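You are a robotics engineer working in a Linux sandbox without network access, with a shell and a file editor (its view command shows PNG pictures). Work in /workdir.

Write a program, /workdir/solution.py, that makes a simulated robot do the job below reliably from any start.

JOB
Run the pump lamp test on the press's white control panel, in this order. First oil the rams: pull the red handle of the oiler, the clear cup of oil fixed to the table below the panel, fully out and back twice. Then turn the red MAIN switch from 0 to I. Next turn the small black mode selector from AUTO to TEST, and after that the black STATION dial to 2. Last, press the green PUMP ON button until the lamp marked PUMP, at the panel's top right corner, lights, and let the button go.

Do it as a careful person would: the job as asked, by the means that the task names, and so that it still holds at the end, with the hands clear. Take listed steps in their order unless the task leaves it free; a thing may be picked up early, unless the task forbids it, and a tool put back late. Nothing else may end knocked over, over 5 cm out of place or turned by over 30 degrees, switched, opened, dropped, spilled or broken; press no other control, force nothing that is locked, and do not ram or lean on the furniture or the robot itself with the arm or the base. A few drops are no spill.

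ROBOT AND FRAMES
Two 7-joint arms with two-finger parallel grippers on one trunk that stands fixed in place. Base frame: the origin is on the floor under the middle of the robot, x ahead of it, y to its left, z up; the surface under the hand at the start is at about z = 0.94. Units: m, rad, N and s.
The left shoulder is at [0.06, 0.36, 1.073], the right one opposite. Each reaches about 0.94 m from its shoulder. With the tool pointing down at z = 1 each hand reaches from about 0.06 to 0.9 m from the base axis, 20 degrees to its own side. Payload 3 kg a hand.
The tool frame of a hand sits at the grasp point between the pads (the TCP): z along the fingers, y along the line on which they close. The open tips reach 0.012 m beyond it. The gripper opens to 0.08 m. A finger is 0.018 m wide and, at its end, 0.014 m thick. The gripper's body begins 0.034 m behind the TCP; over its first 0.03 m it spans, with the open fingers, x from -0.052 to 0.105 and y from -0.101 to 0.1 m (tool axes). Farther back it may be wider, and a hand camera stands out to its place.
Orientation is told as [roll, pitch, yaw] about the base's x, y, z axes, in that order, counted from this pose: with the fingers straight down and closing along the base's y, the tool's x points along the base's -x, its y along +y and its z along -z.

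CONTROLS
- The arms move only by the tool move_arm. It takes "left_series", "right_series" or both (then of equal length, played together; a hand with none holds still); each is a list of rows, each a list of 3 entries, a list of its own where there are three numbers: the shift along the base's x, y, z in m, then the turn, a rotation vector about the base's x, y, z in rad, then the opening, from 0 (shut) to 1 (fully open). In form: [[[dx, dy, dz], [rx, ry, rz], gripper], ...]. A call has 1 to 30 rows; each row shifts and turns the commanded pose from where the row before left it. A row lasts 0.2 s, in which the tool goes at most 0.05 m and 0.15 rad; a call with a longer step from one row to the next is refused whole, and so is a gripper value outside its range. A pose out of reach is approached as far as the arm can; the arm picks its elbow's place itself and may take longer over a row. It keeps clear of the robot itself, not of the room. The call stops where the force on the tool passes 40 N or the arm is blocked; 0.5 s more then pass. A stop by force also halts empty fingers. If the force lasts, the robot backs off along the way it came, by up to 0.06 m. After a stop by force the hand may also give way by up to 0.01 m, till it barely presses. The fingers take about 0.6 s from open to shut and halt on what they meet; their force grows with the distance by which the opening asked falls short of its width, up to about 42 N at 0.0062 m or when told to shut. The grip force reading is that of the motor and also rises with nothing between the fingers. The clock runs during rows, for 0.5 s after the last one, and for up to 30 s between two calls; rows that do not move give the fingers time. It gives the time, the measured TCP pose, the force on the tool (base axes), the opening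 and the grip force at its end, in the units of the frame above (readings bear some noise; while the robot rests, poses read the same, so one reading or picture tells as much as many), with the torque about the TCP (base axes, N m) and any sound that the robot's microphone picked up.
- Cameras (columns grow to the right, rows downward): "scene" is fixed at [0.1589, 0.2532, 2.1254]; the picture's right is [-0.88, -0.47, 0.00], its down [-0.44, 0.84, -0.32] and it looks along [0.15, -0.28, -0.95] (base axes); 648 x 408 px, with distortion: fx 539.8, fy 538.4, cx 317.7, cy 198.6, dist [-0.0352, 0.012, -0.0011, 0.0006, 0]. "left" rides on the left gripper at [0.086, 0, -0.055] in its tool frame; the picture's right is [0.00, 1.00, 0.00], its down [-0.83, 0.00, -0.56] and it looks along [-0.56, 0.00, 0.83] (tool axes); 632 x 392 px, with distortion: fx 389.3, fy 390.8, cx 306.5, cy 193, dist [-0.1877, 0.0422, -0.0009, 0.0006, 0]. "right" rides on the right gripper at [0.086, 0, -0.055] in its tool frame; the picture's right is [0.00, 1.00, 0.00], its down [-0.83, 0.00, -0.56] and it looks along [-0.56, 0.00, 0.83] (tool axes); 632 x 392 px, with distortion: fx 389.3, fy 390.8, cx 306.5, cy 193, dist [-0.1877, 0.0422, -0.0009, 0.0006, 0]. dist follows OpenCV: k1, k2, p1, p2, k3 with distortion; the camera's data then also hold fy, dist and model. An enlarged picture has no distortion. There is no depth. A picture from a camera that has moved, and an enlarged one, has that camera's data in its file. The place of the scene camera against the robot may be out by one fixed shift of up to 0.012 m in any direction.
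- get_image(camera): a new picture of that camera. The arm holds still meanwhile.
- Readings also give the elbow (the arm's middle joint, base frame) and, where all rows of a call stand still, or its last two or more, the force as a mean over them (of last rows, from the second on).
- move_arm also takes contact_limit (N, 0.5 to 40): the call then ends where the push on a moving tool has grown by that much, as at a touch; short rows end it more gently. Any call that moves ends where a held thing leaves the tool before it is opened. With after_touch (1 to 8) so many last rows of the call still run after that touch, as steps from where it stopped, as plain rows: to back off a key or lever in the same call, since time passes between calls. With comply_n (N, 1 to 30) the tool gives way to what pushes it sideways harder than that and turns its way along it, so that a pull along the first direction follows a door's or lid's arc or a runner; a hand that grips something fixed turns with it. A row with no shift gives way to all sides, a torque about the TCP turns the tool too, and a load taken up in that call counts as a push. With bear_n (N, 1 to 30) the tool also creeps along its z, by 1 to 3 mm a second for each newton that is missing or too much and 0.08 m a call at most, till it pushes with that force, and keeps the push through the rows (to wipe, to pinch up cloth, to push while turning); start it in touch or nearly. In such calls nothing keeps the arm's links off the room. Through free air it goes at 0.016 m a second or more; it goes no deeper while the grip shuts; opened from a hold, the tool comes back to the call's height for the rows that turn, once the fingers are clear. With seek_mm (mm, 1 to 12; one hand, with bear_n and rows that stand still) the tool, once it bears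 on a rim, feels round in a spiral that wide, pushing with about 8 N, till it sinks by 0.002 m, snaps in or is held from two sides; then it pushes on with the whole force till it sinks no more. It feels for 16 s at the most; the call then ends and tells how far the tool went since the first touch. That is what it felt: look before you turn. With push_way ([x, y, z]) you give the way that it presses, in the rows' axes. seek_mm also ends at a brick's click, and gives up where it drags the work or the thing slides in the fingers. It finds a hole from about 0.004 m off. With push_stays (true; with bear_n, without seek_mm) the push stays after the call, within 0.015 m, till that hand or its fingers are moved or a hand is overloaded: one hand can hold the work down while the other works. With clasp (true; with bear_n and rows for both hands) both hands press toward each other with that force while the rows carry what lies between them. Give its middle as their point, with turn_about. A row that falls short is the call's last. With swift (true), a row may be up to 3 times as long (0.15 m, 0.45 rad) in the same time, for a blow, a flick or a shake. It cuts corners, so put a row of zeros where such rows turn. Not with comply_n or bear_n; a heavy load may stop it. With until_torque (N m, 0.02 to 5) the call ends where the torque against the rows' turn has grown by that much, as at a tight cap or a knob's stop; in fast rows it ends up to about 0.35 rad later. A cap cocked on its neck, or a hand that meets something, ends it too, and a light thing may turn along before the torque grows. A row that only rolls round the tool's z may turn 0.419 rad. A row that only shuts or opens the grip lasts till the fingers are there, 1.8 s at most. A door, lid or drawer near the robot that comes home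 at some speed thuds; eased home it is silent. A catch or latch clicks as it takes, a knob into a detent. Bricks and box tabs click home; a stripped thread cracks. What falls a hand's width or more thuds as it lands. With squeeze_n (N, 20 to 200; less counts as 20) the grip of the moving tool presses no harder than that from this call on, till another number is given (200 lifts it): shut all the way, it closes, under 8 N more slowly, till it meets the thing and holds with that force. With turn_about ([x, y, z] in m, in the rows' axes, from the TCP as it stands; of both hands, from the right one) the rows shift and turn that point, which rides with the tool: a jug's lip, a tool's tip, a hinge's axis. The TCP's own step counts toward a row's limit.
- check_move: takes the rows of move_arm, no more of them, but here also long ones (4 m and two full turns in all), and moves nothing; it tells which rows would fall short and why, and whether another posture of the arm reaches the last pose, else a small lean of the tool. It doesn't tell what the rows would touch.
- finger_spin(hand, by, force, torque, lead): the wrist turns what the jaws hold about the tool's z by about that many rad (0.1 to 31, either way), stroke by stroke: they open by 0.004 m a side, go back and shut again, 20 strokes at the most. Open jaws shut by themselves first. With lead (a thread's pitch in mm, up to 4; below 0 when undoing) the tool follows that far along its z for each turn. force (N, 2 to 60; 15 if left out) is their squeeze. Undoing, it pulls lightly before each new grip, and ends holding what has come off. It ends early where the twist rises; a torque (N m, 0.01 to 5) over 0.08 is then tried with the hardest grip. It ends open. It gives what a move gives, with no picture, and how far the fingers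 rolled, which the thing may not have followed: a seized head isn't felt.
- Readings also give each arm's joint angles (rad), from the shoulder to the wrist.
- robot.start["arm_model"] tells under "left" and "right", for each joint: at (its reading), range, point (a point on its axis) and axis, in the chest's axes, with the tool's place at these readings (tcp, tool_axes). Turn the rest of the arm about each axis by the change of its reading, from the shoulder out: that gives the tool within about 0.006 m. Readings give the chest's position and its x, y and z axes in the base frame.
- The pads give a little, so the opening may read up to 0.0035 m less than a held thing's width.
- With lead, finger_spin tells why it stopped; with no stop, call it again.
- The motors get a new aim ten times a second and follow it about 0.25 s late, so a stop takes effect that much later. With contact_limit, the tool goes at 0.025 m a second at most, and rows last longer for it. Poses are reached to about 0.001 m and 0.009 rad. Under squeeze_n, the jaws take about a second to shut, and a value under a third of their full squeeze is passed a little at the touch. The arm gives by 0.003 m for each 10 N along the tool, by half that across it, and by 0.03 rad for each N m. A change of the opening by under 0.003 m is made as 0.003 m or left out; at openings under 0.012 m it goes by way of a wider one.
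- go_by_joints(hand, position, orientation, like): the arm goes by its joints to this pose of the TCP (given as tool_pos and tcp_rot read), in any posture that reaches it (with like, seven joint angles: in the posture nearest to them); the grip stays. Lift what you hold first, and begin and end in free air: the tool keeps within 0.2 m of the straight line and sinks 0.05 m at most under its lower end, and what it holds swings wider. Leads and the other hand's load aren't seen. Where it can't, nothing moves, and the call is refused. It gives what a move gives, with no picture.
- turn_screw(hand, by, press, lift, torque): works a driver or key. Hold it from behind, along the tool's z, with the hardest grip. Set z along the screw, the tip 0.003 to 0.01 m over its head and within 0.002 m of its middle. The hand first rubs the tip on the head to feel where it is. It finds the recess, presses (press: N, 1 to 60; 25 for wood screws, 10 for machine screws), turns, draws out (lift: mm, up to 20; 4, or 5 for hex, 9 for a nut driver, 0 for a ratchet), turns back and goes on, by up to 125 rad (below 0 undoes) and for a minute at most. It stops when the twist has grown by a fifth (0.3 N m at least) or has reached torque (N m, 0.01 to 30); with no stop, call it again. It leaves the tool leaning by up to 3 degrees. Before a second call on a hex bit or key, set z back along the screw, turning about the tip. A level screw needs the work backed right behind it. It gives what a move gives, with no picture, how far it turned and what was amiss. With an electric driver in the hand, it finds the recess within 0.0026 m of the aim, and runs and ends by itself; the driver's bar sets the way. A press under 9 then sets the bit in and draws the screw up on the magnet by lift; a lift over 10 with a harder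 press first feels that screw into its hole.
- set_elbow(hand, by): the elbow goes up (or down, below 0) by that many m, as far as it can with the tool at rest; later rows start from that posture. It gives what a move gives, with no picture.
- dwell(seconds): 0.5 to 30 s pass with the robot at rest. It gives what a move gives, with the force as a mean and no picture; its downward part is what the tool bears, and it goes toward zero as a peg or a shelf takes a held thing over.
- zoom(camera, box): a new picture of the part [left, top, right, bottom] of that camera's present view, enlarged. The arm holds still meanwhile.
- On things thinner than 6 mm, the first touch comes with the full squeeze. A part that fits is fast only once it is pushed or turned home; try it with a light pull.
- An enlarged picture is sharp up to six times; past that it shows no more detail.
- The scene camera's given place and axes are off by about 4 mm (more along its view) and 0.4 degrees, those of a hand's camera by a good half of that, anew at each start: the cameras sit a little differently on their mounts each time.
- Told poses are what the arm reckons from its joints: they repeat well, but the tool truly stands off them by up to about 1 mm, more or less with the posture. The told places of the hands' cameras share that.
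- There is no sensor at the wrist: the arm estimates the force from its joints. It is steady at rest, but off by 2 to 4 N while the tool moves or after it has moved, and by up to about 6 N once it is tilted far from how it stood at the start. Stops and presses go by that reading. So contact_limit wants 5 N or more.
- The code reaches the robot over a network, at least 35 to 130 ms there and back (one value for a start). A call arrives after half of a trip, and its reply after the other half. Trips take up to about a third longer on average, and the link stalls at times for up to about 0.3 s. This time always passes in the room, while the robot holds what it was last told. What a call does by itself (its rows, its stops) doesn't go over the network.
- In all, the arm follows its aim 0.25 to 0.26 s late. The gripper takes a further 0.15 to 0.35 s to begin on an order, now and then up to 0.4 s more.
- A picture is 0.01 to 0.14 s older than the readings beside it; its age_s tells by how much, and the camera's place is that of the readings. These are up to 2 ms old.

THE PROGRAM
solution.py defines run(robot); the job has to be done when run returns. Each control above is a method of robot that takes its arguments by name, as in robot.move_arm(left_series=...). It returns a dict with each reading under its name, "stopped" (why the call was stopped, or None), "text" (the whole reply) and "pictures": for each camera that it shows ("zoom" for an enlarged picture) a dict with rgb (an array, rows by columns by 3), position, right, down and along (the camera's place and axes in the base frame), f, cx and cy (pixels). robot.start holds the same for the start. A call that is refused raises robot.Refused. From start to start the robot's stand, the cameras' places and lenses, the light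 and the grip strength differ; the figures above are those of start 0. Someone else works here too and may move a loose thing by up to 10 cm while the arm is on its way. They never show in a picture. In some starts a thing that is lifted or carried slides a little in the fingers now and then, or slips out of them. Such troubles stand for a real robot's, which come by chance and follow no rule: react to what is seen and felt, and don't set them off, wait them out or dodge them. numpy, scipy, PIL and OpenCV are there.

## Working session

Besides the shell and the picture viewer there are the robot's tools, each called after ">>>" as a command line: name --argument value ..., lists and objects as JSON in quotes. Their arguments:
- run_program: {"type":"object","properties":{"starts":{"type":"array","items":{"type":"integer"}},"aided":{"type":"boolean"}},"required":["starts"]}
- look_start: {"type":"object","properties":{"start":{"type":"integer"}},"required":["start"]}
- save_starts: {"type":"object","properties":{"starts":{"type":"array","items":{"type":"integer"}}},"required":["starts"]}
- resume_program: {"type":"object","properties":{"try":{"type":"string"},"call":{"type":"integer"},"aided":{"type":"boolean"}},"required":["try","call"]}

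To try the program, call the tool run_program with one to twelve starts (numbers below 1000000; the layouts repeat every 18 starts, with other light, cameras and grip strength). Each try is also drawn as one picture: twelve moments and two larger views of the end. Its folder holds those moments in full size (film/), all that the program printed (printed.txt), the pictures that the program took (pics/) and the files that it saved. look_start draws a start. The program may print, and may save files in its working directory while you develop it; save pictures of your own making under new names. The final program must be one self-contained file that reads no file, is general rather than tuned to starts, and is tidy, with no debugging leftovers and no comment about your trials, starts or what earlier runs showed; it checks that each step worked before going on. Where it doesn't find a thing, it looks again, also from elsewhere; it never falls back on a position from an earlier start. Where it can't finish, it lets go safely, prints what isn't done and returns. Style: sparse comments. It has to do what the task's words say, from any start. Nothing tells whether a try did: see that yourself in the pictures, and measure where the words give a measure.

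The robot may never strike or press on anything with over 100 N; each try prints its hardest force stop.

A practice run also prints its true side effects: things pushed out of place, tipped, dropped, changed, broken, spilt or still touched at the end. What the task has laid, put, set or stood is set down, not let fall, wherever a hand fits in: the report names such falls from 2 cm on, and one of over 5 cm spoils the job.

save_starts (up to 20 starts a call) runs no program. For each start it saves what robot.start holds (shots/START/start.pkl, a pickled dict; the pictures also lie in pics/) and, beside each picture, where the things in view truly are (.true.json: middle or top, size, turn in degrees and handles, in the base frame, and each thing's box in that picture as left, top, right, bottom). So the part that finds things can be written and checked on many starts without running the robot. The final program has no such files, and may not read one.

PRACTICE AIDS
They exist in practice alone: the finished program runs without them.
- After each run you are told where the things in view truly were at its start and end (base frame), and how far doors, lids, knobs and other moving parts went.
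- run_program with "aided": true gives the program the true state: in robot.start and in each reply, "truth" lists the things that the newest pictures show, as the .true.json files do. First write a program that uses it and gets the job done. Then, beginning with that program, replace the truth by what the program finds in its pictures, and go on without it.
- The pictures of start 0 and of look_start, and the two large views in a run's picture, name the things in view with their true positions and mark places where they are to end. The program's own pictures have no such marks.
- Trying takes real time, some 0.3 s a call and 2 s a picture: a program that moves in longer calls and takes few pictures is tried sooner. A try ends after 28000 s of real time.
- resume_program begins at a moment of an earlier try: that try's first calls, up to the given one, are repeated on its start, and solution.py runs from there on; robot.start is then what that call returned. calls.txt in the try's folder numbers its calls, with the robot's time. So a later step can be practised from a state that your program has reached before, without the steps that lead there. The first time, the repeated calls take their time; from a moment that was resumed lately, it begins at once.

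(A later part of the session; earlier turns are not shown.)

View /workdir/tmp/m_right.png

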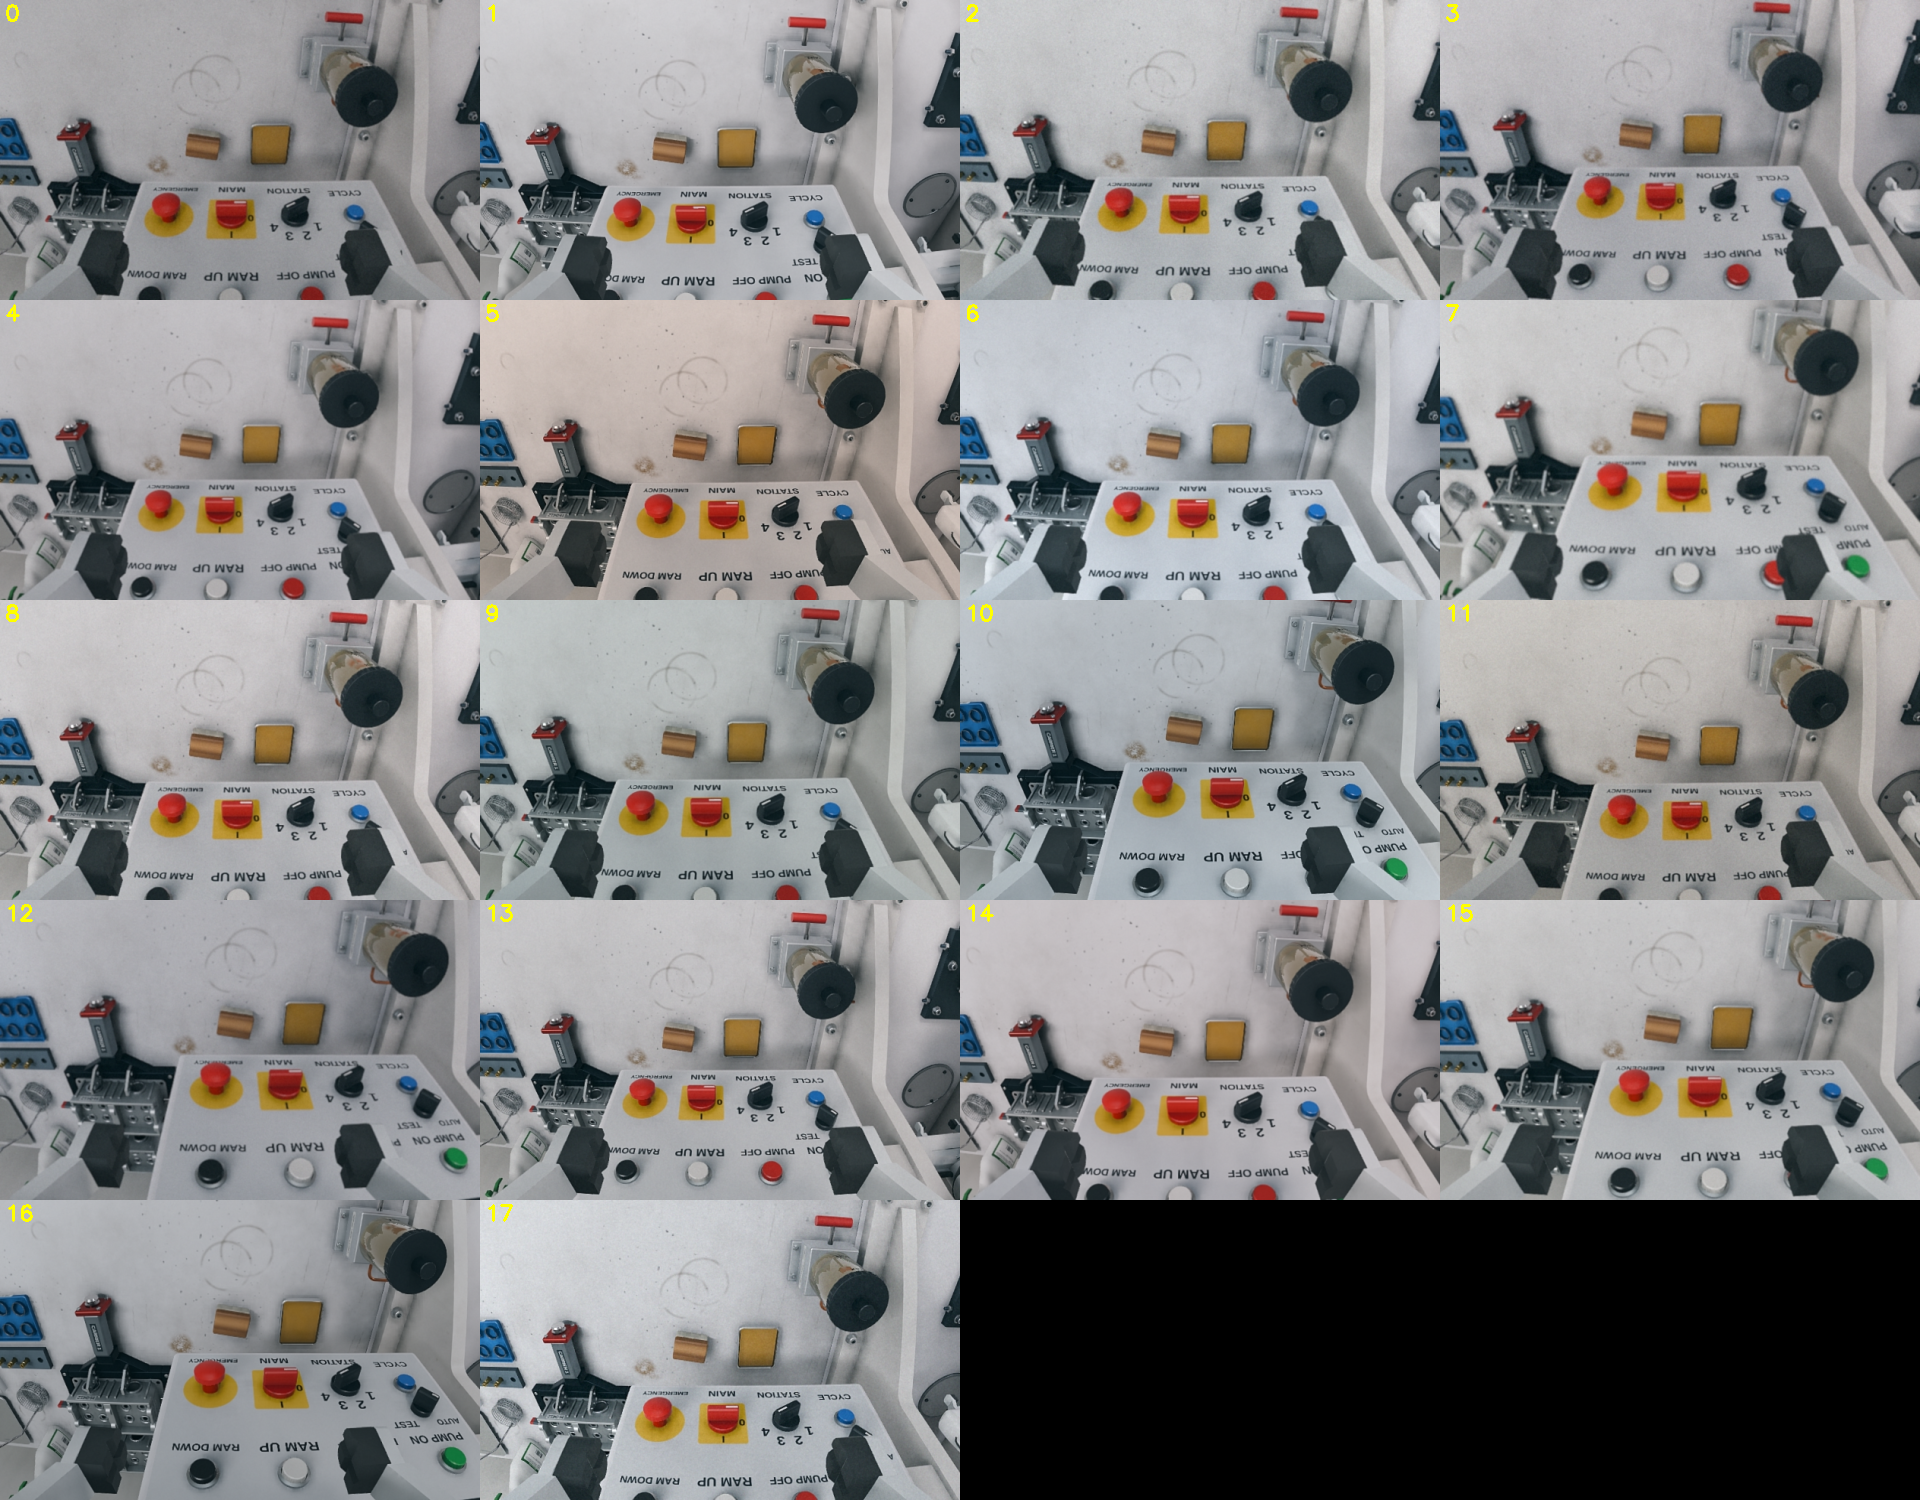

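View /workdir/tmp/m_scene.png

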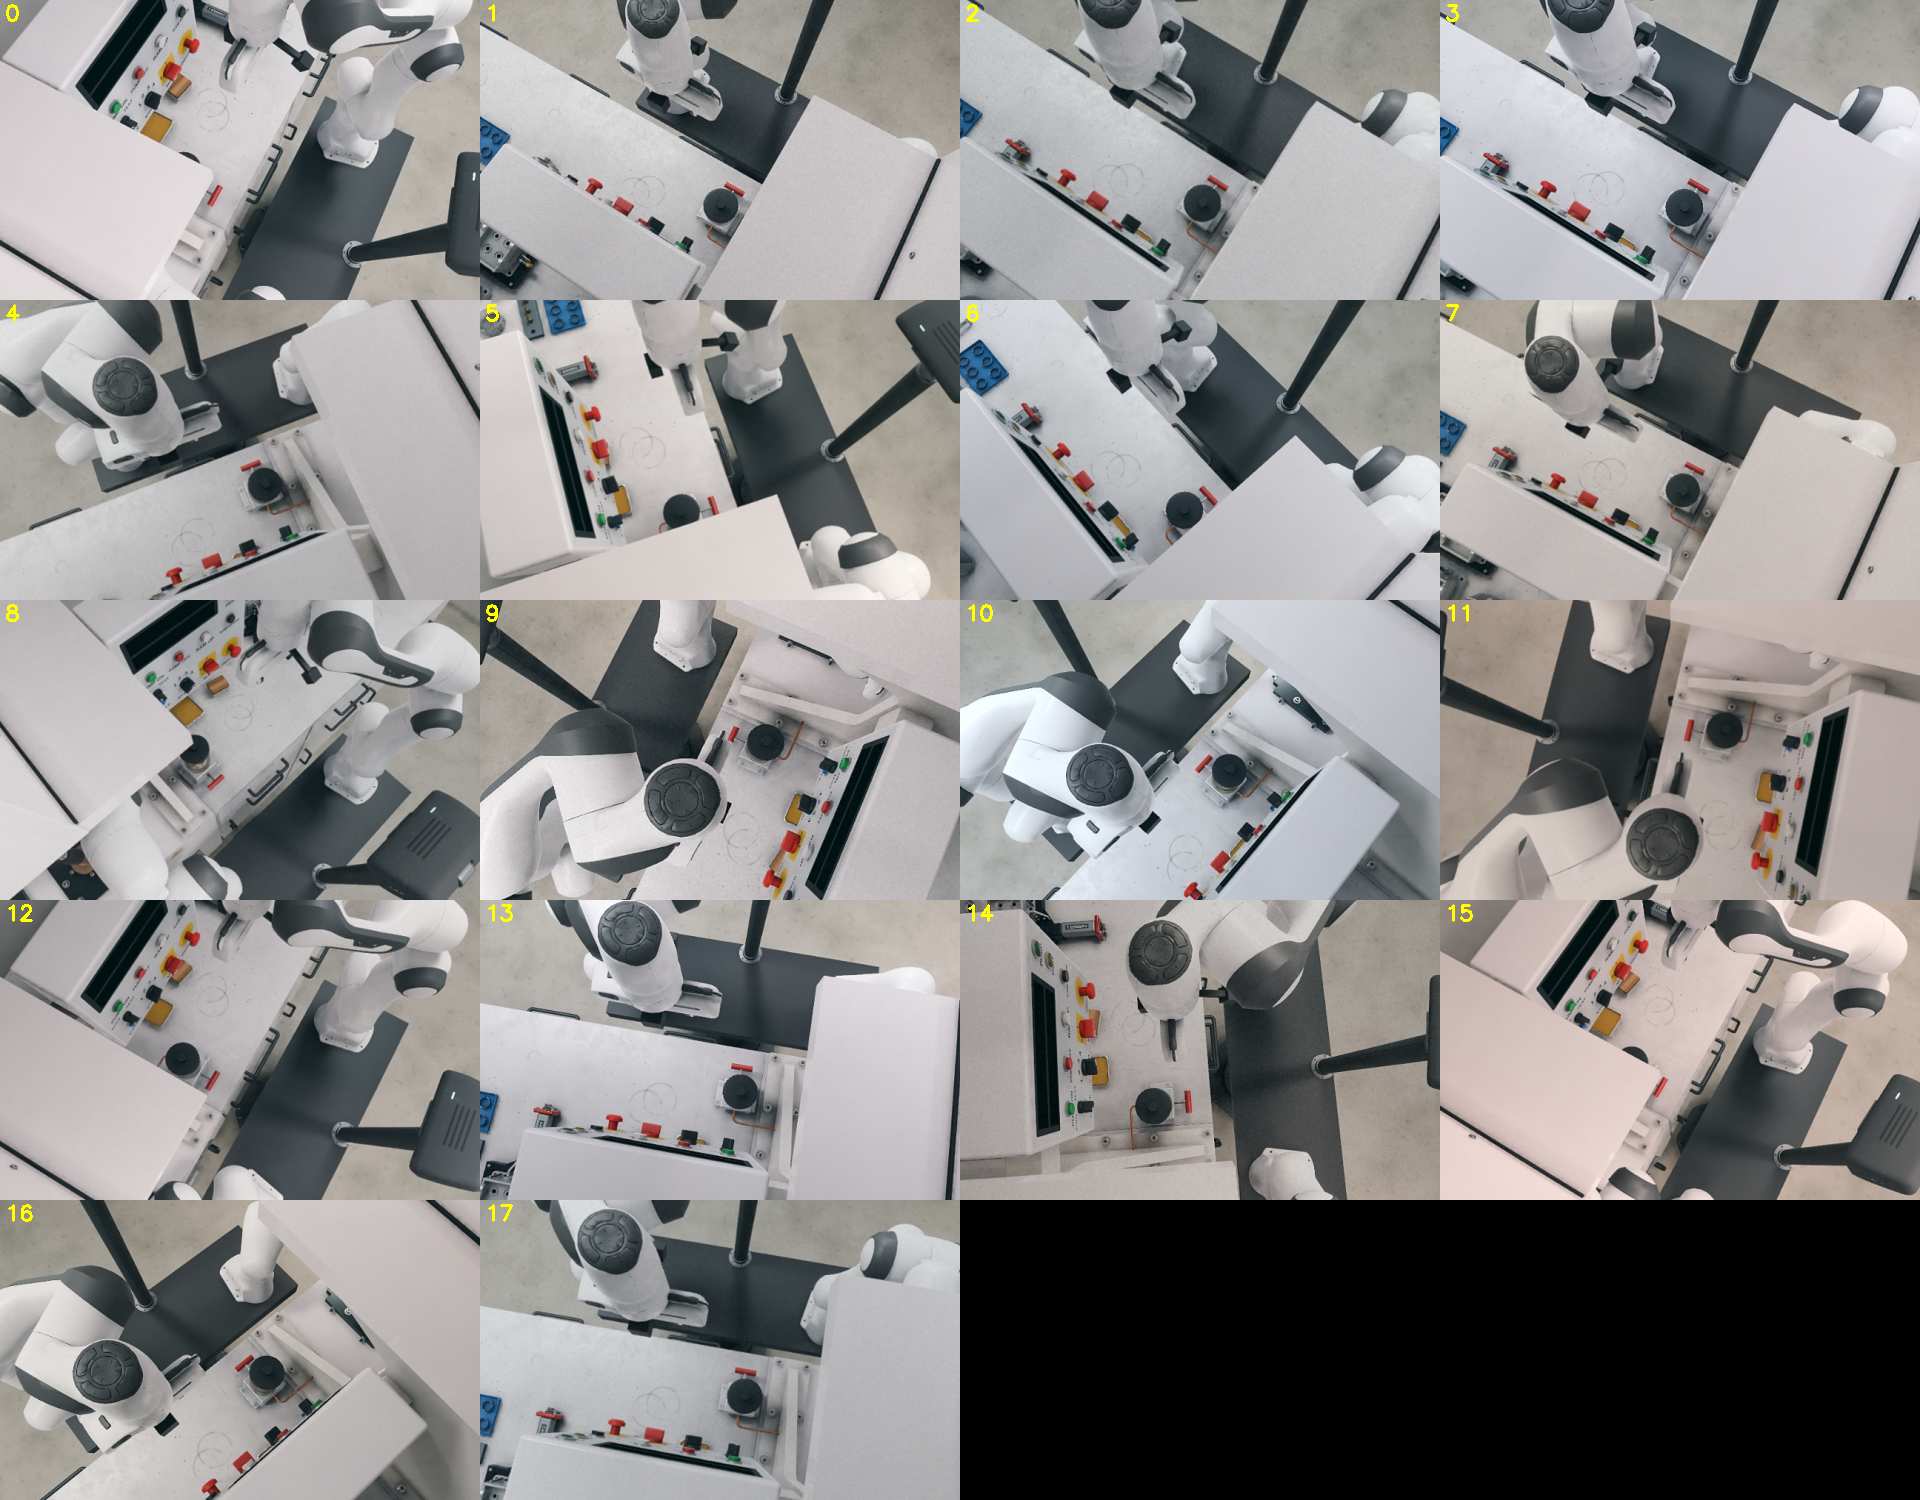

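```bash
cd /workdir; cat > tmp/tab.py <<'E'
import pickle,json,numpy as np
for s in range(18):
    d=pickle.load(open(f'shots/{s}/start.pkl','rb'))
    T={}
    for c in ['scene','right','left']:
        for t in json.load(open(f'shots/{s}/pics/000_{c}.true.json'))['things']: T[t['name']]=t
    print(s,'R',d['right_tool_pos'],d['right_tcp_rot'],'L',d['left_tool_pos'],d['left_tcp_rot'])
    for n in ['oiler handle','main switch','mode selector','station selector','pump on button']:
        t=T[n]; print('    ',n,t['centre'],t['axis'],t['now'],t['shut_open'])
    print('    ',[ (n,t['centre']) for n,t in T.items() if n not in ['oiler handle','main switch','mode selector','station selector','pump on button']])
E
python3 tmp/tab.py
```

```text
0 R [0.3167, -0.1121, 1.4547] [0.0, 0.0, 0.0] L [0.573, 0.3592, 1.1656] [0.0, 0.002, 0.0]
     oiler handle [0.325, 0.08, 0.985] [-1.0, 0.0, 0.0] -0.0 [0.0, 0.035]
     main switch [0.537, -0.116, 1.216] [1.0, 0.0, 0.0] -90.0 [-90.0, 0.0]
     mode selector [0.535, 0.067, 1.265] [1.0, 0.0, 0.0] -40.0 [-40.0, 40.0]
     station selector [0.537, -0.024, 1.216] [1.0, 0.0, 0.0] 60.0 [-60.0, 60.0]
     pump on button [0.544, 0.067, 1.345] [1.0, 0.0, 0.0] -0.0 [0.0, 0.005]
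     [('ram up button', [0.544, -0.116, 1.345]), ('pump off button', [0.544, -0.024, 1.345]), ('ram down button', [0.544, -0.207, 1.345]), ('cycle button', [0.544, 0.067, 1.216]), ('oiler lid', [0.4, 0.08, 1.144]), ('emergency stop button', [0.527, -0.207, 1.216]), ('oil pad tin', [0.6, -0.03, 0.948])]
1 R [0.3083, -0.1338, 1.4548] [0.0, 0.0, 0.0] L [0.6945, 0.3598, 1.1664] [0.0, 0.0, 0.0]
     oiler handle [0.325, 0.03, 0.985] [-1.0, 0.0, 0.0] -0.0 [0.0, 0.035]
     main switch [0.537, -0.166, 1.216] [1.0, 0.0, 0.0] -90.0 [-90.0, 0.0]
     mode selector [0.535, 0.017, 1.265] [1.0, 0.0, 0.0] -40.0 [-40.0, 40.0]
     station selector [0.537, -0.074, 1.216] [1.0, 0.0, 0.0] 60.0 [-60.0, 60.0]
     pump on button [0.544, 0.017, 1.345] [1.0, 0.0, 0.0] -0.0 [0.0, 0.005]
     [('ram up button', [0.544, -0.166, 1.345]), ('pump off button', [0.544, -0.074, 1.345]), ('ram down button', [0.544, -0.257, 1.345]), ('emergency stop button', [0.527, -0.257, 1.216]), ('oiler lid', [0.4, 0.03, 1.144]), ('cycle button', [0.544, 0.017, 1.216])]
2 R [0.3192, -0.1041, 1.4553] [0.0, 0.0, 0.0] L [0.5732, 0.3598, 1.1659] [0.0, 0.0, 0.0]
     oiler handle [0.325, 0.08, 0.985] [-1.0, 0.0, 0.0] -0.0 [0.0, 0.035]
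     main switch [0.537, -0.116, 1.216] [1.0, 0.0, 0.0] -90.0 [-90.0, 0.0]
     mode selector [0.535, 0.067, 1.265] [1.0, 0.0, 0.0] -40.0 [-40.0, 40.0]
     station selector [0.537, -0.024, 1.216] [1.0, 0.0, 0.0] 60.0 [-60.0, 60.0]
     pump on button [0.544, 0.067, 1.345] [1.0, 0.0, 0.0] -0.0 [0.0, 0.005]
     [('ram up button', [0.544, -0.116, 1.345]), ('pump off button', [0.544, -0.024, 1.345]), ('ram down button', [0.544, -0.207, 1.345]), ('cycle button', [0.544, 0.067, 1.216]), ('oiler lid', [0.4, 0.08, 1.144]), ('emergency stop button', [0.527, -0.207, 1.216]), ('oil pad tin', [0.6, -0.03, 0.948])]
3 R [0.3214, -0.0978, 1.4816] [0.002, 0.0, 0.0] L [0.5732, 0.36, 1.1658] [0.0, 0.0, 0.0]
     oiler handle [0.325, 0.08, 0.985] [-1.0, 0.0, 0.0] -0.0 [0.0, 0.035]
     main switch [0.537, -0.116, 1.216] [1.0, 0.0, 0.0] -90.0 [-90.0, 0.0]
     mode selector [0.535, 0.067, 1.265] [1.0, 0.0, 0.0] -40.0 [-40.0, 40.0]
     station selector [0.537, -0.024, 1.216] [1.0, 0.0, 0.0] 60.0 [-60.0, 60.0]
     pump on button [0.544, 0.067, 1.345] [1.0, 0.0, 0.0] -0.0 [0.0, 0.005]
     [('ram up button', [0.544, -0.116, 1.345]), ('pump off button', [0.544, -0.024, 1.345]), ('ram down button', [0.544, -0.207, 1.345]), ('cycle button', [0.544, 0.067, 1.216]), ('oiler lid', [0.4, 0.08, 1.144]), ('emergency stop button', [0.527, -0.207, 1.216]), ('oil pad tin', [0.6, -0.03, 0.948])]
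4 R [0.3021, -0.1464, 1.4769] [0.0, 0.0, 0.0] L [0.6942, 0.3597, 1.1662] [0.0, 0.0, 0.0]
     oiler handle [0.325, 0.03, 0.985] [-1.0, 0.0, 0.0] -0.0 [0.0, 0.035]
     main switch [0.537, -0.166, 1.216] [1.0, 0.0, 0.0] -90.0 [-90.0, 0.0]
     mode selector [0.535, 0.017, 1.265] [1.0, 0.0, 0.0] -40.0 [-40.0, 40.0]
     station selector [0.537, -0.074, 1.216] [1.0, 0.0, 0.0] 60.0 [-60.0, 60.0]
     pump on button [0.544, 0.017, 1.345] [1.0, 0.0, 0.0] -0.0 [0.0, 0.005]
     [('ram up button', [0.544, -0.166, 1.345]), ('pump off button', [0.544, -0.074, 1.345]), ('ram down button', [0.544, -0.257, 1.345]), ('emergency stop button', [0.527, -0.257, 1.216]), ('cycle button', [0.544, 0.017, 1.216]), ('oiler lid', [0.4, 0.03, 1.144])]
5 R [0.309, -0.1322, 1.4546] [0.0, 0.002, 0.0] L [0.5734, 0.3603, 1.1664] [0.0, 0.0, 0.0]
     oiler handle [0.325, 0.08, 0.985] [-1.0, 0.0, 0.0] -0.0 [0.0, 0.035]
     main switch [0.537, -0.116, 1.216] [1.0, 0.0, 0.0] -90.0 [-90.0, 0.0]
     mode selector [0.535, 0.067, 1.265] [1.0, 0.0, 0.0] -40.0 [-40.0, 40.0]
     station selector [0.537, -0.024, 1.216] [1.0, 0.0, 0.0] 60.0 [-60.0, 60.0]
     pump on button [0.544, 0.067, 1.345] [1.0, 0.0, 0.0] -0.0 [0.0, 0.005]
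     [('ram up button', [0.544, -0.116, 1.345]), ('ram down button', [0.544, -0.207, 1.345]), ('pump off button', [0.544, -0.024, 1.345]), ('cycle button', [0.544, 0.067, 1.216]), ('oiler lid', [0.4, 0.08, 1.144]), ('emergency stop button', [0.527, -0.207, 1.216]), ('oil pad tin', [0.6, -0.03, 0.948])]
6 R [0.3155, -0.1151, 1.4546] [0.0, 0.0, 0.0] L [0.5729, 0.3602, 1.1663] [0.0, 0.0, 0.002]
     oiler handle [0.325, 0.08, 0.985] [-1.0, 0.0, 0.0] -0.0 [0.0, 0.035]
     main switch [0.537, -0.116, 1.216] [1.0, 0.0, 0.0] -90.0 [-90.0, 0.0]
     mode selector [0.535, 0.067, 1.265] [1.0, 0.0, 0.0] -40.0 [-40.0, 40.0]
     station selector [0.537, -0.024, 1.216] [1.0, 0.0, 0.0] 60.0 [-60.0, 60.0]
     pump on button [0.544, 0.067, 1.345] [1.0, 0.0, 0.0] -0.0 [0.0, 0.005]
     [('ram up button', [0.544, -0.116, 1.345]), ('pump off button', [0.544, -0.024, 1.345]), ('ram down button', [0.544, -0.207, 1.345]), ('cycle button', [0.544, 0.067, 1.216]), ('oiler lid', [0.4, 0.08, 1.144]), ('emergency stop button', [0.527, -0.207, 1.216]), ('oil pad tin', [0.6, -0.03, 0.948])]
7 R [0.3687, -0.1802, 1.455] [0.0, 0.0, 0.0] L [0.6945, 0.3604, 1.1656] [0.0, 0.0, 0.0]
     oiler handle [0.325, 0.03, 0.985] [-1.0, 0.0, 0.0] -0.0 [0.0, 0.035]
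     main switch [0.537, -0.166, 1.216] [1.0, 0.0, 0.0] -90.0 [-90.0, 0.0]
     mode selector [0.535, 0.017, 1.265] [1.0, 0.0, 0.0] -40.0 [-40.0, 40.0]
     station selector [0.537, -0.074, 1.216] [1.0, 0.0, 0.0] 60.0 [-60.0, 60.0]
     pump on button [0.544, 0.017, 1.345] [1.0, 0.0, 0.0] -0.0 [0.0, 0.005]
     [('ram up button', [0.544, -0.166, 1.345]), ('ram down button', [0.544, -0.257, 1.345]), ('pump off button', [0.544, -0.074, 1.345]), ('emergency stop button', [0.527, -0.257, 1.216]), ('cycle button', [0.544, 0.017, 1.216]), ('oiler lid', [0.4, 0.03, 1.144])]
8 R [0.3138, -0.1208, 1.4545] [0.0, 0.0, 0.0] L [0.573, 0.3599, 1.1659] [0.002, 0.002, 0.0]
     oiler handle [0.325, 0.08, 0.985] [-1.0, 0.0, 0.0] -0.0 [0.0, 0.035]
     main switch [0.537, -0.116, 1.216] [1.0, 0.0, 0.0] -90.0 [-90.0, 0.0]
     mode selector [0.535, 0.067, 1.265] [1.0, 0.0, 0.0] -40.0 [-40.0, 40.0]
     station selector [0.537, -0.024, 1.216] [1.0, 0.0, 0.0] 60.0 [-60.0, 60.0]
     pump on button [0.544, 0.067, 1.345] [1.0, 0.0, 0.0] -0.0 [0.0, 0.005]
     [('ram up button', [0.544, -0.116, 1.345]), ('ram down button', [0.544, -0.207, 1.345]), ('pump off button', [0.544, -0.024, 1.345]), ('cycle button', [0.544, 0.067, 1.216]), ('oiler lid', [0.4, 0.08, 1.144]), ('emergency stop button', [0.527, -0.207, 1.216]), ('station four ram', [0.415, 0.538, 0.875]), ('oil pad tin', [0.6, -0.03, 0.948])]
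9 R [0.3176, -0.1083, 1.4552] [0.0, 0.0, 0.0] L [0.5732, 0.36, 1.166] [0.0, 0.0, 0.0]
     oiler handle [0.325, 0.08, 0.985] [-1.0, 0.0, 0.0] -0.0 [0.0, 0.035]
     main switch [0.537, -0.116, 1.216] [1.0, 0.0, 0.0] -90.0 [-90.0, 0.0]
     mode selector [0.535, 0.067, 1.265] [1.0, 0.0, 0.0] -40.0 [-40.0, 40.0]
     station selector [0.537, -0.024, 1.216] [1.0, 0.0, 0.0] 60.0 [-60.0, 60.0]
     pump on button [0.544, 0.067, 1.345] [1.0, 0.0, 0.0] -0.0 [0.0, 0.005]
     [('ram up button', [0.544, -0.116, 1.345]), ('pump off button', [0.544, -0.024, 1.345]), ('ram down button', [0.544, -0.207, 1.345]), ('cycle button', [0.544, 0.067, 1.216]), ('oiler lid', [0.4, 0.08, 1.144]), ('emergency stop button', [0.527, -0.207, 1.216]), ('oil pad tin', [0.6, -0.03, 0.948])]
10 R [0.3528, -0.2103, 1.4553] [0.0, 0.0, -0.002] L [0.6943, 0.3601, 1.1665] [0.0, 0.0, 0.0]
     oiler handle [0.325, 0.03, 0.985] [-1.0, 0.0, 0.0] -0.0 [0.0, 0.035]
     main switch [0.537, -0.166, 1.216] [1.0, 0.0, 0.0] -90.0 [-90.0, 0.0]
     mode selector [0.535, 0.017, 1.265] [1.0, 0.0, 0.0] -40.0 [-40.0, 40.0]
     station selector [0.537, -0.074, 1.216] [1.0, 0.0, 0.0] 60.0 [-60.0, 60.0]
     pump on button [0.544, 0.017, 1.345] [1.0, 0.0, 0.0] -0.0 [0.0, 0.005]
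     [('ram up button', [0.544, -0.166, 1.345]), ('ram down button', [0.544, -0.257, 1.345]), ('pump off button', [0.544, -0.074, 1.345]), ('emergency stop button', [0.527, -0.257, 1.216]), ('cycle button', [0.544, 0.017, 1.216]), ('oiler lid', [0.4, 0.03, 1.144])]
11 R [0.3077, -0.1334, 1.4552] [0.0, -0.003, 0.0] L [0.5728, 0.3608, 1.1659] [0.0, 0.002, -0.002]
     oiler handle [0.325, 0.08, 0.985] [-1.0, 0.0, 0.0] -0.0 [0.0, 0.035]
     main switch [0.537, -0.116, 1.216] [1.0, 0.0, 0.0] -90.0 [-90.0, 0.0]
     mode selector [0.535, 0.067, 1.265] [1.0, 0.0, 0.0] -40.0 [-40.0, 40.0]
     station selector [0.537, -0.024, 1.216] [1.0, 0.0, 0.0] 60.0 [-60.0, 60.0]
     pump on button [0.544, 0.067, 1.345] [1.0, 0.0, 0.0] -0.0 [0.0, 0.005]
     [('ram up button', [0.544, -0.116, 1.345]), ('ram down button', [0.544, -0.207, 1.345]), ('pump off button', [0.544, -0.024, 1.345]), ('cycle button', [0.544, 0.067, 1.216]), ('oiler lid', [0.4, 0.08, 1.144]), ('emergency stop button', [0.527, -0.207, 1.216]), ('oil pad tin', [0.6, -0.03, 0.948])]
12 R [0.3667, -0.1854, 1.4549] [0.0, 0.0, 0.0] L [0.6946, 0.3604, 1.1662] [0.0, 0.0, 0.0]
     oiler handle [0.325, 0.08, 0.985] [-1.0, 0.0, 0.0] -0.0 [0.0, 0.035]
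     main switch [0.537, -0.116, 1.216] [1.0, 0.0, 0.0] -90.0 [-90.0, 0.0]
     mode selector [0.535, 0.067, 1.265] [1.0, 0.0, 0.0] -40.0 [-40.0, 40.0]
     station selector [0.537, -0.024, 1.216] [1.0, 0.0, 0.0] 60.0 [-60.0, 60.0]
     pump on button [0.544, 0.067, 1.345] [1.0, 0.0, 0.0] -0.0 [0.0, 0.005]
     [('ram down button', [0.544, -0.207, 1.345]), ('ram up button', [0.544, -0.116, 1.345]), ('pump off button', [0.544, -0.024, 1.345]), ('emergency stop button', [0.527, -0.207, 1.216]), ('cycle button', [0.544, 0.067, 1.216]), ('oiler lid', [0.4, 0.08, 1.144])]
13 R [0.3024, -0.145, 1.4973] [0.0, 0.0, 0.0] L [0.6938, 0.3606, 1.1667] [0.0, 0.002, 0.0]
     oiler handle [0.325, 0.03, 0.985] [-1.0, 0.0, 0.0] -0.0 [0.0, 0.035]
     main switch [0.537, -0.166, 1.216] [1.0, 0.0, 0.0] -90.0 [-90.0, 0.0]
     mode selector [0.535, 0.017, 1.265] [1.0, 0.0, 0.0] -40.0 [-40.0, 40.0]
     station selector [0.537, -0.074, 1.216] [1.0, 0.0, 0.0] 60.0 [-60.0, 60.0]
     pump on button [0.544, 0.017, 1.345] [1.0, 0.0, 0.0] -0.0 [0.0, 0.005]
     [('ram up button', [0.544, -0.166, 1.345]), ('pump off button', [0.544, -0.074, 1.345]), ('ram down button', [0.544, -0.257, 1.345]), ('emergency stop button', [0.527, -0.257, 1.216]), ('cycle button', [0.544, 0.017, 1.216]), ('oiler lid', [0.4, 0.03, 1.144])]
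14 R [0.321, -0.1006, 1.4547] [0.0, -0.004, -0.004] L [0.5732, 0.3599, 1.1663] [0.0, 0.0, 0.0]
     oiler handle [0.325, 0.08, 0.985] [-1.0, 0.0, 0.0] -0.0 [0.0, 0.035]
     main switch [0.537, -0.116, 1.216] [1.0, 0.0, 0.0] -90.0 [-90.0, 0.0]
     mode selector [0.535, 0.067, 1.265] [1.0, 0.0, 0.0] -40.0 [-40.0, 40.0]
     station selector [0.537, -0.024, 1.216] [1.0, 0.0, 0.0] 60.0 [-60.0, 60.0]
     pump on button [0.544, 0.067, 1.345] [1.0, 0.0, 0.0] -0.0 [0.0, 0.005]
     [('ram up button', [0.544, -0.116, 1.345]), ('pump off button', [0.544, -0.024, 1.345]), ('ram down button', [0.544, -0.207, 1.345]), ('cycle button', [0.544, 0.067, 1.216]), ('oiler lid', [0.4, 0.08, 1.144]), ('emergency stop button', [0.527, -0.207, 1.216]), ('oil pad tin', [0.6, -0.03, 0.948])]
15 R [0.3541, -0.208, 1.4551] [0.0, 0.0, 0.002] L [0.6943, 0.3608, 1.1665] [0.0, 0.0, 0.004]
     oiler handle [0.325, 0.03, 0.985] [-1.0, 0.0, 0.0] -0.0 [0.0, 0.035]
     main switch [0.537, -0.166, 1.216] [1.0, 0.0, 0.0] -90.0 [-90.0, 0.0]
     mode selector [0.535, 0.017, 1.265] [1.0, 0.0, 0.0] -40.0 [-40.0, 40.0]
     station selector [0.537, -0.074, 1.216] [1.0, 0.0, 0.0] 60.0 [-60.0, 60.0]
     pump on button [0.544, 0.017, 1.345] [1.0, 0.0, 0.0] -0.0 [0.0, 0.005]
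     [('ram up button', [0.544, -0.166, 1.345]), ('ram down button', [0.544, -0.257, 1.345]), ('pump off button', [0.544, -0.074, 1.345]), ('emergency stop button', [0.527, -0.257, 1.216]), ('cycle button', [0.544, 0.017, 1.216]), ('oiler lid', [0.4, 0.03, 1.144])]
16 R [0.3706, -0.1777, 1.4552] [0.0, 0.0, -0.002] L [0.6943, 0.3605, 1.167] [0.002, 0.0, 0.0]
     oiler handle [0.325, 0.08, 0.985] [-1.0, 0.0, 0.0] -0.0 [0.0, 0.035]
     main switch [0.537, -0.116, 1.216] [1.0, 0.0, 0.0] -90.0 [-90.0, 0.0]
     mode selector [0.535, 0.067, 1.265] [1.0, 0.0, 0.0] -40.0 [-40.0, 40.0]
     station selector [0.537, -0.024, 1.216] [1.0, 0.0, 0.0] 60.0 [-60.0, 60.0]
     pump on button [0.544, 0.067, 1.345] [1.0, 0.0, 0.0] -0.0 [0.0, 0.005]
     [('ram down button', [0.544, -0.207, 1.345]), ('ram up button', [0.544, -0.116, 1.345]), ('pump off button', [0.544, -0.024, 1.345]), ('emergency stop button', [0.527, -0.207, 1.216]), ('cycle button', [0.544, 0.067, 1.216]), ('oiler lid', [0.4, 0.08, 1.144])]
17 R [0.3101, -0.1276, 1.4544] [-0.005, 0.004, 0.0] L [0.5732, 0.3599, 1.1663] [0.0, 0.0, 0.0]
     oiler handle [0.325, 0.08, 0.985] [-1.0, 0.0, 0.0] -0.0 [0.0, 0.035]
     main switch [0.537, -0.116, 1.216] [1.0, 0.0, 0.0] -90.0 [-90.0, 0.0]
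     mode selector [0.535, 0.067, 1.265] [1.0, 0.0, 0.0] -40.0 [-40.0, 40.0]
     station selector [0.537, -0.024, 1.216] [1.0, 0.0, 0.0] 60.0 [-60.0, 60.0]
     pump on button [0.544, 0.067, 1.345] [1.0, 0.0, 0.0] -0.0 [0.0, 0.005]
     [('ram up button', [0.544, -0.116, 1.345]), ('ram down button', [0.544, -0.207, 1.345]), ('pump off button', [0.544, -0.024, 1.345]), ('cycle button', [0.544, 0.067, 1.216]), ('oiler lid', [0.4, 0.08, 1.144]), ('emergency stop button', [0.527, -0.207, 1.216]), ('oil pad tin', [0.6, -0.03, 0.948])]
```

```bash
cd /workdir; cat > tmp/kin.py <<'E'
import pickle,numpy as np
from scipy.spatial.transform import Rotation as Rot
from scipy.optimize import least_squares
D=pickle.load(open('/workdir/shots/0/start.pkl','rb'))
CH=np.array([0,0,1.073])
def fk(q,hand='right'):
    m=D['arm_model'][hand]
    R=np.eye(3);t=np.zeros(3);pts=[]
    for i in range(7):
        p=np.array(m['point'][i]);a=np.array(m['axis'][i]);a=a/np.linalg.norm(a)
        pts.append(R@p+t+CH)
        Ri=Rot.from_rotvec(a*(q[i]-m['at'][i])).as_matrix()
        t=R@(p-Ri@p)+t;R=R@Ri
    return R@np.array(m['tcp'])+t+CH, R@np.array(m['tool_axes']).T, np.array(pts)
def ik(p,Rt,q0,hand='right',w=0.003):
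    rg=np.array(D['arm_model'][hand]['range'])
    q0=np.clip(q0,rg[:,0]+.02,rg[:,1]-.02)
    def f(q):
        P,R,_=fk(q,hand)
        return np.r_[P-p,0.3*Rot.from_matrix(R@Rt.T).as_rotvec(),w*(q-q0)]
    r=least_squares(f,q0,bounds=(rg[:,0]+.01,rg[:,1]-.01))
    return r.x,np.linalg.norm(r.fun[:6])
R0=np.diag([-1.,1,-1])
def face(roll=0,pitch=0,yaw=0):
    # tool z along +x, camera up; roll about tool z; pitch down positive
    B=np.array([[0,0,1.],[0,-1,0],[1,0,0]])
    return Rot.from_euler('z',yaw,degrees=True).as_matrix()@Rot.from_euler('y',pitch,degrees=True).as_matrix()@Rot.from_euler('x',roll,degrees=True).as_matrix()@B
if __name__=='__main__':
    np.set_printoptions(precision=2,suppress=True,linewidth=200)
    rg=np.array(D['arm_model']['right']['range'])
    rs=np.random.RandomState(0)
    for name,p,R in [('main',[.528,-.116,1.216],face(0)),('main180',[.528,-.116,1.216],face(180)),('mode',[.528,.067,1.265],face(0)),('oil',[.315,.08,.985],face(0,50)),('oil180',[.315,.08,.985],face(180,50))]:
        print(name)
        sols=[]
        for k in range(40):
            q,e=ik(np.array(p),R,rs.uniform(rg[:,0],rg[:,1]))
            if e<2e-3:
                pts=fk(q)[2]; sols.append((np.min(np.minimum(q-rg[:,0],rg[:,1]-q)),q,pts[3],pts[5]))
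        sols.sort(key=lambda s:-s[0])
        for s in sols[:14]: print('  %.2f'%s[0],*s[1:])
E
python3 tmp/kin.py
```

```text
main
  0.60 [-0.38 -0.65  0.83  2.43 -2.21  0.37 -0.4 ] [-0.05 -0.25  1.36] [ 0.32 -0.15  1.3 ]
  0.53 [ 0.38 -0.44  0.2   2.5  -2.18  0.7  -0.73] [-0.   -0.37  1.39] [ 0.32 -0.17  1.28]
  0.53 [ 0.39 -0.44  0.2   2.5  -2.18  0.7  -0.74] [-0.   -0.37  1.39] [ 0.32 -0.17  1.28]
  0.53 [ 0.39 -0.44  0.2   2.5  -2.18  0.7  -0.74] [-0.   -0.37  1.39] [ 0.32 -0.17  1.28]
  0.53 [ 0.51 -0.43  0.09  2.51 -2.18  0.74 -0.77] [ 0.01 -0.38  1.39] [ 0.32 -0.18  1.28]
  0.52 [ 0.67 -0.43 -0.05  2.52 -2.19  0.79 -0.81] [ 0.02 -0.4   1.39] [ 0.32 -0.18  1.28]
  0.52 [ 0.71 -0.43 -0.09  2.52 -2.19  0.81 -0.82] [ 0.02 -0.4   1.39] [ 0.32 -0.18  1.28]
  0.51 [ 0.78 -0.44 -0.15  2.52 -2.19  0.83 -0.83] [ 0.03 -0.41  1.39] [ 0.32 -0.18  1.28]
  0.36 [ 2.43  0.94 -2.08  2.33 -2.5   0.12  0.15] [-0.07 -0.15  1.29] [ 0.32 -0.1   1.3 ]
  0.24 [ 2.03 -1.3  -1.12  2.65 -2.62  1.59 -1.53] [ 0.26 -0.59  1.19] [ 0.32 -0.2   1.22]
  0.18 [-0.89 -1.3   1.32  2.29  2.68  0.07  1.67] [-0.07 -0.08  1.18] [ 0.32 -0.03  1.21]
  0.16 [-0.9  -1.39  1.34  2.33  2.51  0.12  1.91] [-0.07 -0.07  1.15] [ 0.32 -0.03  1.19]
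  0.12 [-2.08  0.48  2.74  2.54 -2.22  0.92 -0.91] [ 0.05 -0.44  1.39] [ 0.32 -0.19  1.27]
  0.08 [ 2.24  1.43 -1.79  2.34  2.45  0.14  2.  ] [-0.07 -0.07  1.14] [ 0.32 -0.04  1.18]
main180
  0.36 [-0.71 -0.94  1.06  2.33 -2.51  0.12 -2.98] [-0.07 -0.15  1.29] [ 0.32 -0.1   1.3 ]
  0.25 [ 2.61  0.76 -2.21  2.4  -2.27  0.27 -3.39] [-0.06 -0.21  1.34] [ 0.32 -0.14  1.3 ]
  0.22 [-0.89 -1.32  1.32  2.3   2.65  0.08 -1.43] [-0.07 -0.08  1.17] [ 0.32 -0.03  1.2 ]
  0.11 [-0.93 -1.62  1.35  2.4   2.27  0.27 -0.81] [-0.06 -0.06  1.08] [ 0.32 -0.05  1.16]
  0.09 [ 1.66 -0.76 -0.88  2.59 -2.33  1.23  1.99] [ 0.14 -0.53  1.34] [ 0.32 -0.2   1.25]
  0.08 [ 2.26  1.16 -1.9   2.69 -0.02 -0.5   1.06] [-0.06 -0.1   1.23] [ 0.32 -0.19  1.17]
  0.08 [-0.91 -1.21  1.2   2.68 -0.17 -0.5   1.22] [-0.05 -0.09  1.21] [ 0.32 -0.2   1.19]
  0.04 [ 2.17  1.34 -2.01  2.65 -0.48 -0.54  1.56] [-0.05 -0.07  1.18] [ 0.32 -0.2   1.22]
  0.01 [ 2.33  0.86 -1.76  2.64  0.6  -0.57  0.38] [-0.04 -0.14  1.29] [ 0.32 -0.15  1.13]
  0.01 [ 2.13  1.41 -2.04  2.63 -0.6  -0.57  1.71] [-0.04 -0.06  1.16] [ 0.32 -0.2   1.23]
  0.01 [ 2.13  1.4  -2.04  2.64 -0.6  -0.57  1.7 ] [-0.04 -0.06  1.16] [ 0.32 -0.2   1.23]
  0.01 [-0.81 -0.86  1.39  2.63  0.62 -0.57  0.36] [-0.04 -0.14  1.29] [ 0.32 -0.15  1.13]
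  0.01 [-0.81 -0.86  1.39  2.63  0.61 -0.57  0.37] [-0.04 -0.14  1.29] [ 0.32 -0.15  1.13]
  0.01 [ 1.52 -0.66 -0.78  2.57 -2.29  1.14  2.07] [ 0.11 -0.51  1.36] [ 0.32 -0.19  1.26]
mode
  0.96 [-0.4  -0.28  1.2   2.08 -1.72  0.76 -0.99] [ 0.03 -0.27  1.38] [ 0.32 -0.01  1.31]
  0.95 [ 0.47 -0.1   0.44  2.09 -1.85  0.96 -1.04] [ 0.08 -0.31  1.39] [ 0.32 -0.01  1.31]
  0.95 [ 0.56 -0.09  0.36  2.09 -1.86  0.97 -1.04] [ 0.08 -0.31  1.39] [ 0.32 -0.01  1.31]
  0.95 [ 0.61 -0.09  0.31  2.09 -1.86  0.97 -1.04] [ 0.09 -0.31  1.39] [ 0.32 -0.01  1.31]
  0.94 [ 0.9  -0.09  0.03  2.09 -1.87  1.   -1.05] [ 0.09 -0.32  1.4 ] [ 0.32 -0.01  1.31]
  0.94 [ 1.02 -0.09 -0.08  2.09 -1.88  1.   -1.05] [ 0.09 -0.32  1.4 ] [ 0.32 -0.01  1.31]
  0.94 [ 1.16 -0.09 -0.22  2.09 -1.88  1.02 -1.05] [ 0.1  -0.32  1.4 ] [ 0.32 -0.01  1.31]
  0.94 [ 1.76 -0.13 -0.79  2.1  -1.92  1.08 -1.07] [ 0.11 -0.33  1.39] [ 0.32 -0.01  1.31]
  0.76 [-0.77  0.42  1.89  2.12 -2.1   1.34 -1.18] [ 0.19 -0.38  1.37] [ 0.32 -0.01  1.3 ]
  0.69 [-0.69  0.55  1.86  2.14 -2.18  1.43 -1.23] [ 0.22 -0.39  1.35] [ 0.32 -0.02  1.29]
  0.54 [ 2.27  1.19 -1.88  2.21 -0.36 -0.   -1.7 ] [-0.06 -0.09  1.22] [ 0.32 -0.02  1.25]
  0.53 [-0.87 -1.2   1.27  2.22 -0.27 -0.   -1.77] [-0.06 -0.09  1.21] [ 0.32 -0.02  1.25]
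  0.13 [ 2.05  1.09 -1.62  1.59  2.73 -0.44  1.5 ] [ 0.01 -0.07  1.22] [0.32 0.15 1.27]
  0.13 [-1.09 -1.07  1.55  1.6   2.65 -0.45  1.56] [ 0.01 -0.08  1.22] [0.32 0.15 1.27]
oil
  0.63 [-0.41  0.52  1.7   2.41 -1.42  1.19 -1.01] [ 0.23 -0.34  1.35] [0.22 0.01 1.17]
  0.63 [-0.44  0.42  1.7   2.41 -1.35  1.1  -1.03] [ 0.2  -0.34  1.37] [0.22 0.01 1.17]
  0.61 [-0.61  0.18  1.82  2.42 -1.19  0.89 -1.09] [ 0.14 -0.32  1.39] [0.21 0.   1.17]
  0.60 [ 1.81 -0.06 -0.63  2.44 -1.08  0.78 -1.14] [ 0.1  -0.3   1.39] [0.21 0.   1.17]
  0.60 [ 1.67 -0.05 -0.49  2.44 -1.07  0.77 -1.15] [ 0.09 -0.3   1.39] [ 0.21 -0.    1.17]
  0.60 [ 1.43 -0.05 -0.25  2.44 -1.06  0.76 -1.15] [ 0.09 -0.3   1.39] [ 0.21 -0.    1.17]
  0.60 [ 1.37 -0.05 -0.19  2.44 -1.06  0.76 -1.15] [ 0.09 -0.3   1.39] [ 0.21 -0.    1.17]
  0.60 [ 1.27 -0.05 -0.09  2.44 -1.06  0.76 -1.16] [ 0.09 -0.3   1.39] [ 0.21 -0.    1.17]
  0.59 [ 0.72 -0.05  0.46  2.44 -1.03  0.73 -1.17] [ 0.08 -0.29  1.39] [ 0.21 -0.    1.17]
  0.57 [-0.12 -0.18  1.27  2.46 -0.88  0.63 -1.27] [ 0.04 -0.28  1.39] [ 0.2  -0.    1.16]
  0.57 [-0.34 -1.12  1.58  2.47  0.85  0.61 -2.47] [-0.18 -0.19  1.21] [0.13 0.03 1.1 ]
  0.51 [-0.31 -0.63  1.5   2.53 -0.06  0.42 -1.83] [-0.09 -0.23  1.33] [ 0.16 -0.01  1.13]
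  0.30 [-2.55  0.05 -2.56  2.45 -1.02  0.73 -1.17] [ 0.08 -0.29  1.39] [ 0.21 -0.    1.17]
  0.05 [-0.36 -1.68  1.5   2.41  1.32  1.05 -2.72] [-0.2  -0.17  1.05] [0.12 0.04 1.09]
oil180
  0.55 [-0.33 -0.98  1.58  2.49  0.65  0.52  0.8 ] [-0.16 -0.2   1.25] [0.14 0.02 1.1 ]
  0.51 [-0.3  -0.61  1.49  2.53 -0.11  0.42  1.34] [-0.08 -0.23  1.34] [ 0.17 -0.01  1.13]
  0.09 [ 1.32 -0.05 -0.14  2.44 -1.06  0.76  1.99] [ 0.09 -0.3   1.39] [ 0.21 -0.    1.17]
  0.08 [-1.41  0.05  2.59  2.44 -1.08  0.77  1.99] [ 0.09 -0.3   1.39] [ 0.21 -0.    1.17]
  0.08 [ 2.79  1.56 -1.62  2.42  1.24  0.95  0.45] [-0.21 -0.17  1.08] [0.12 0.04 1.09]
  0.07 [ 2.79  1.42 -1.6   2.43  1.14  0.84  0.5 ] [-0.21 -0.18  1.12] [0.12 0.04 1.09]
  0.07 [ 2.15 -0.08 -0.96  2.43 -1.11  0.8   2.01] [ 0.1  -0.3   1.39] [0.21 0.   1.17]
  0.05 [-0.81  0.11  2.    2.43 -1.14  0.83  2.03] [ 0.11 -0.31  1.39] [0.21 0.   1.17]
  0.05 [ 2.81  0.92 -1.57  2.5   0.54  0.48  0.88] [-0.15 -0.2   1.26] [0.14 0.01 1.11]
  0.01 [-0.37 -1.72  1.49  2.41  1.34  1.08  0.42] [-0.2  -0.17  1.03] [0.12 0.04 1.09]
  0.01 [ 2.77  1.72 -1.65  2.41  1.34  1.08  0.42] [-0.2  -0.17  1.03] [0.12 0.04 1.09]
  0.01 [-2.25  0.05 -2.85  2.44 -1.04  0.74  1.97] [ 0.08 -0.3   1.39] [ 0.21 -0.    1.17]
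  0.01 [-0.55  0.23  1.77  2.42 -1.23  0.93  2.07] [ 0.15 -0.32  1.38] [0.21 0.   1.17]
  0.01 [-0.37 -1.72  1.49  2.41  1.34  1.09  0.42] [-0.2  -0.17  1.03] [0.12 0.04 1.09]
```

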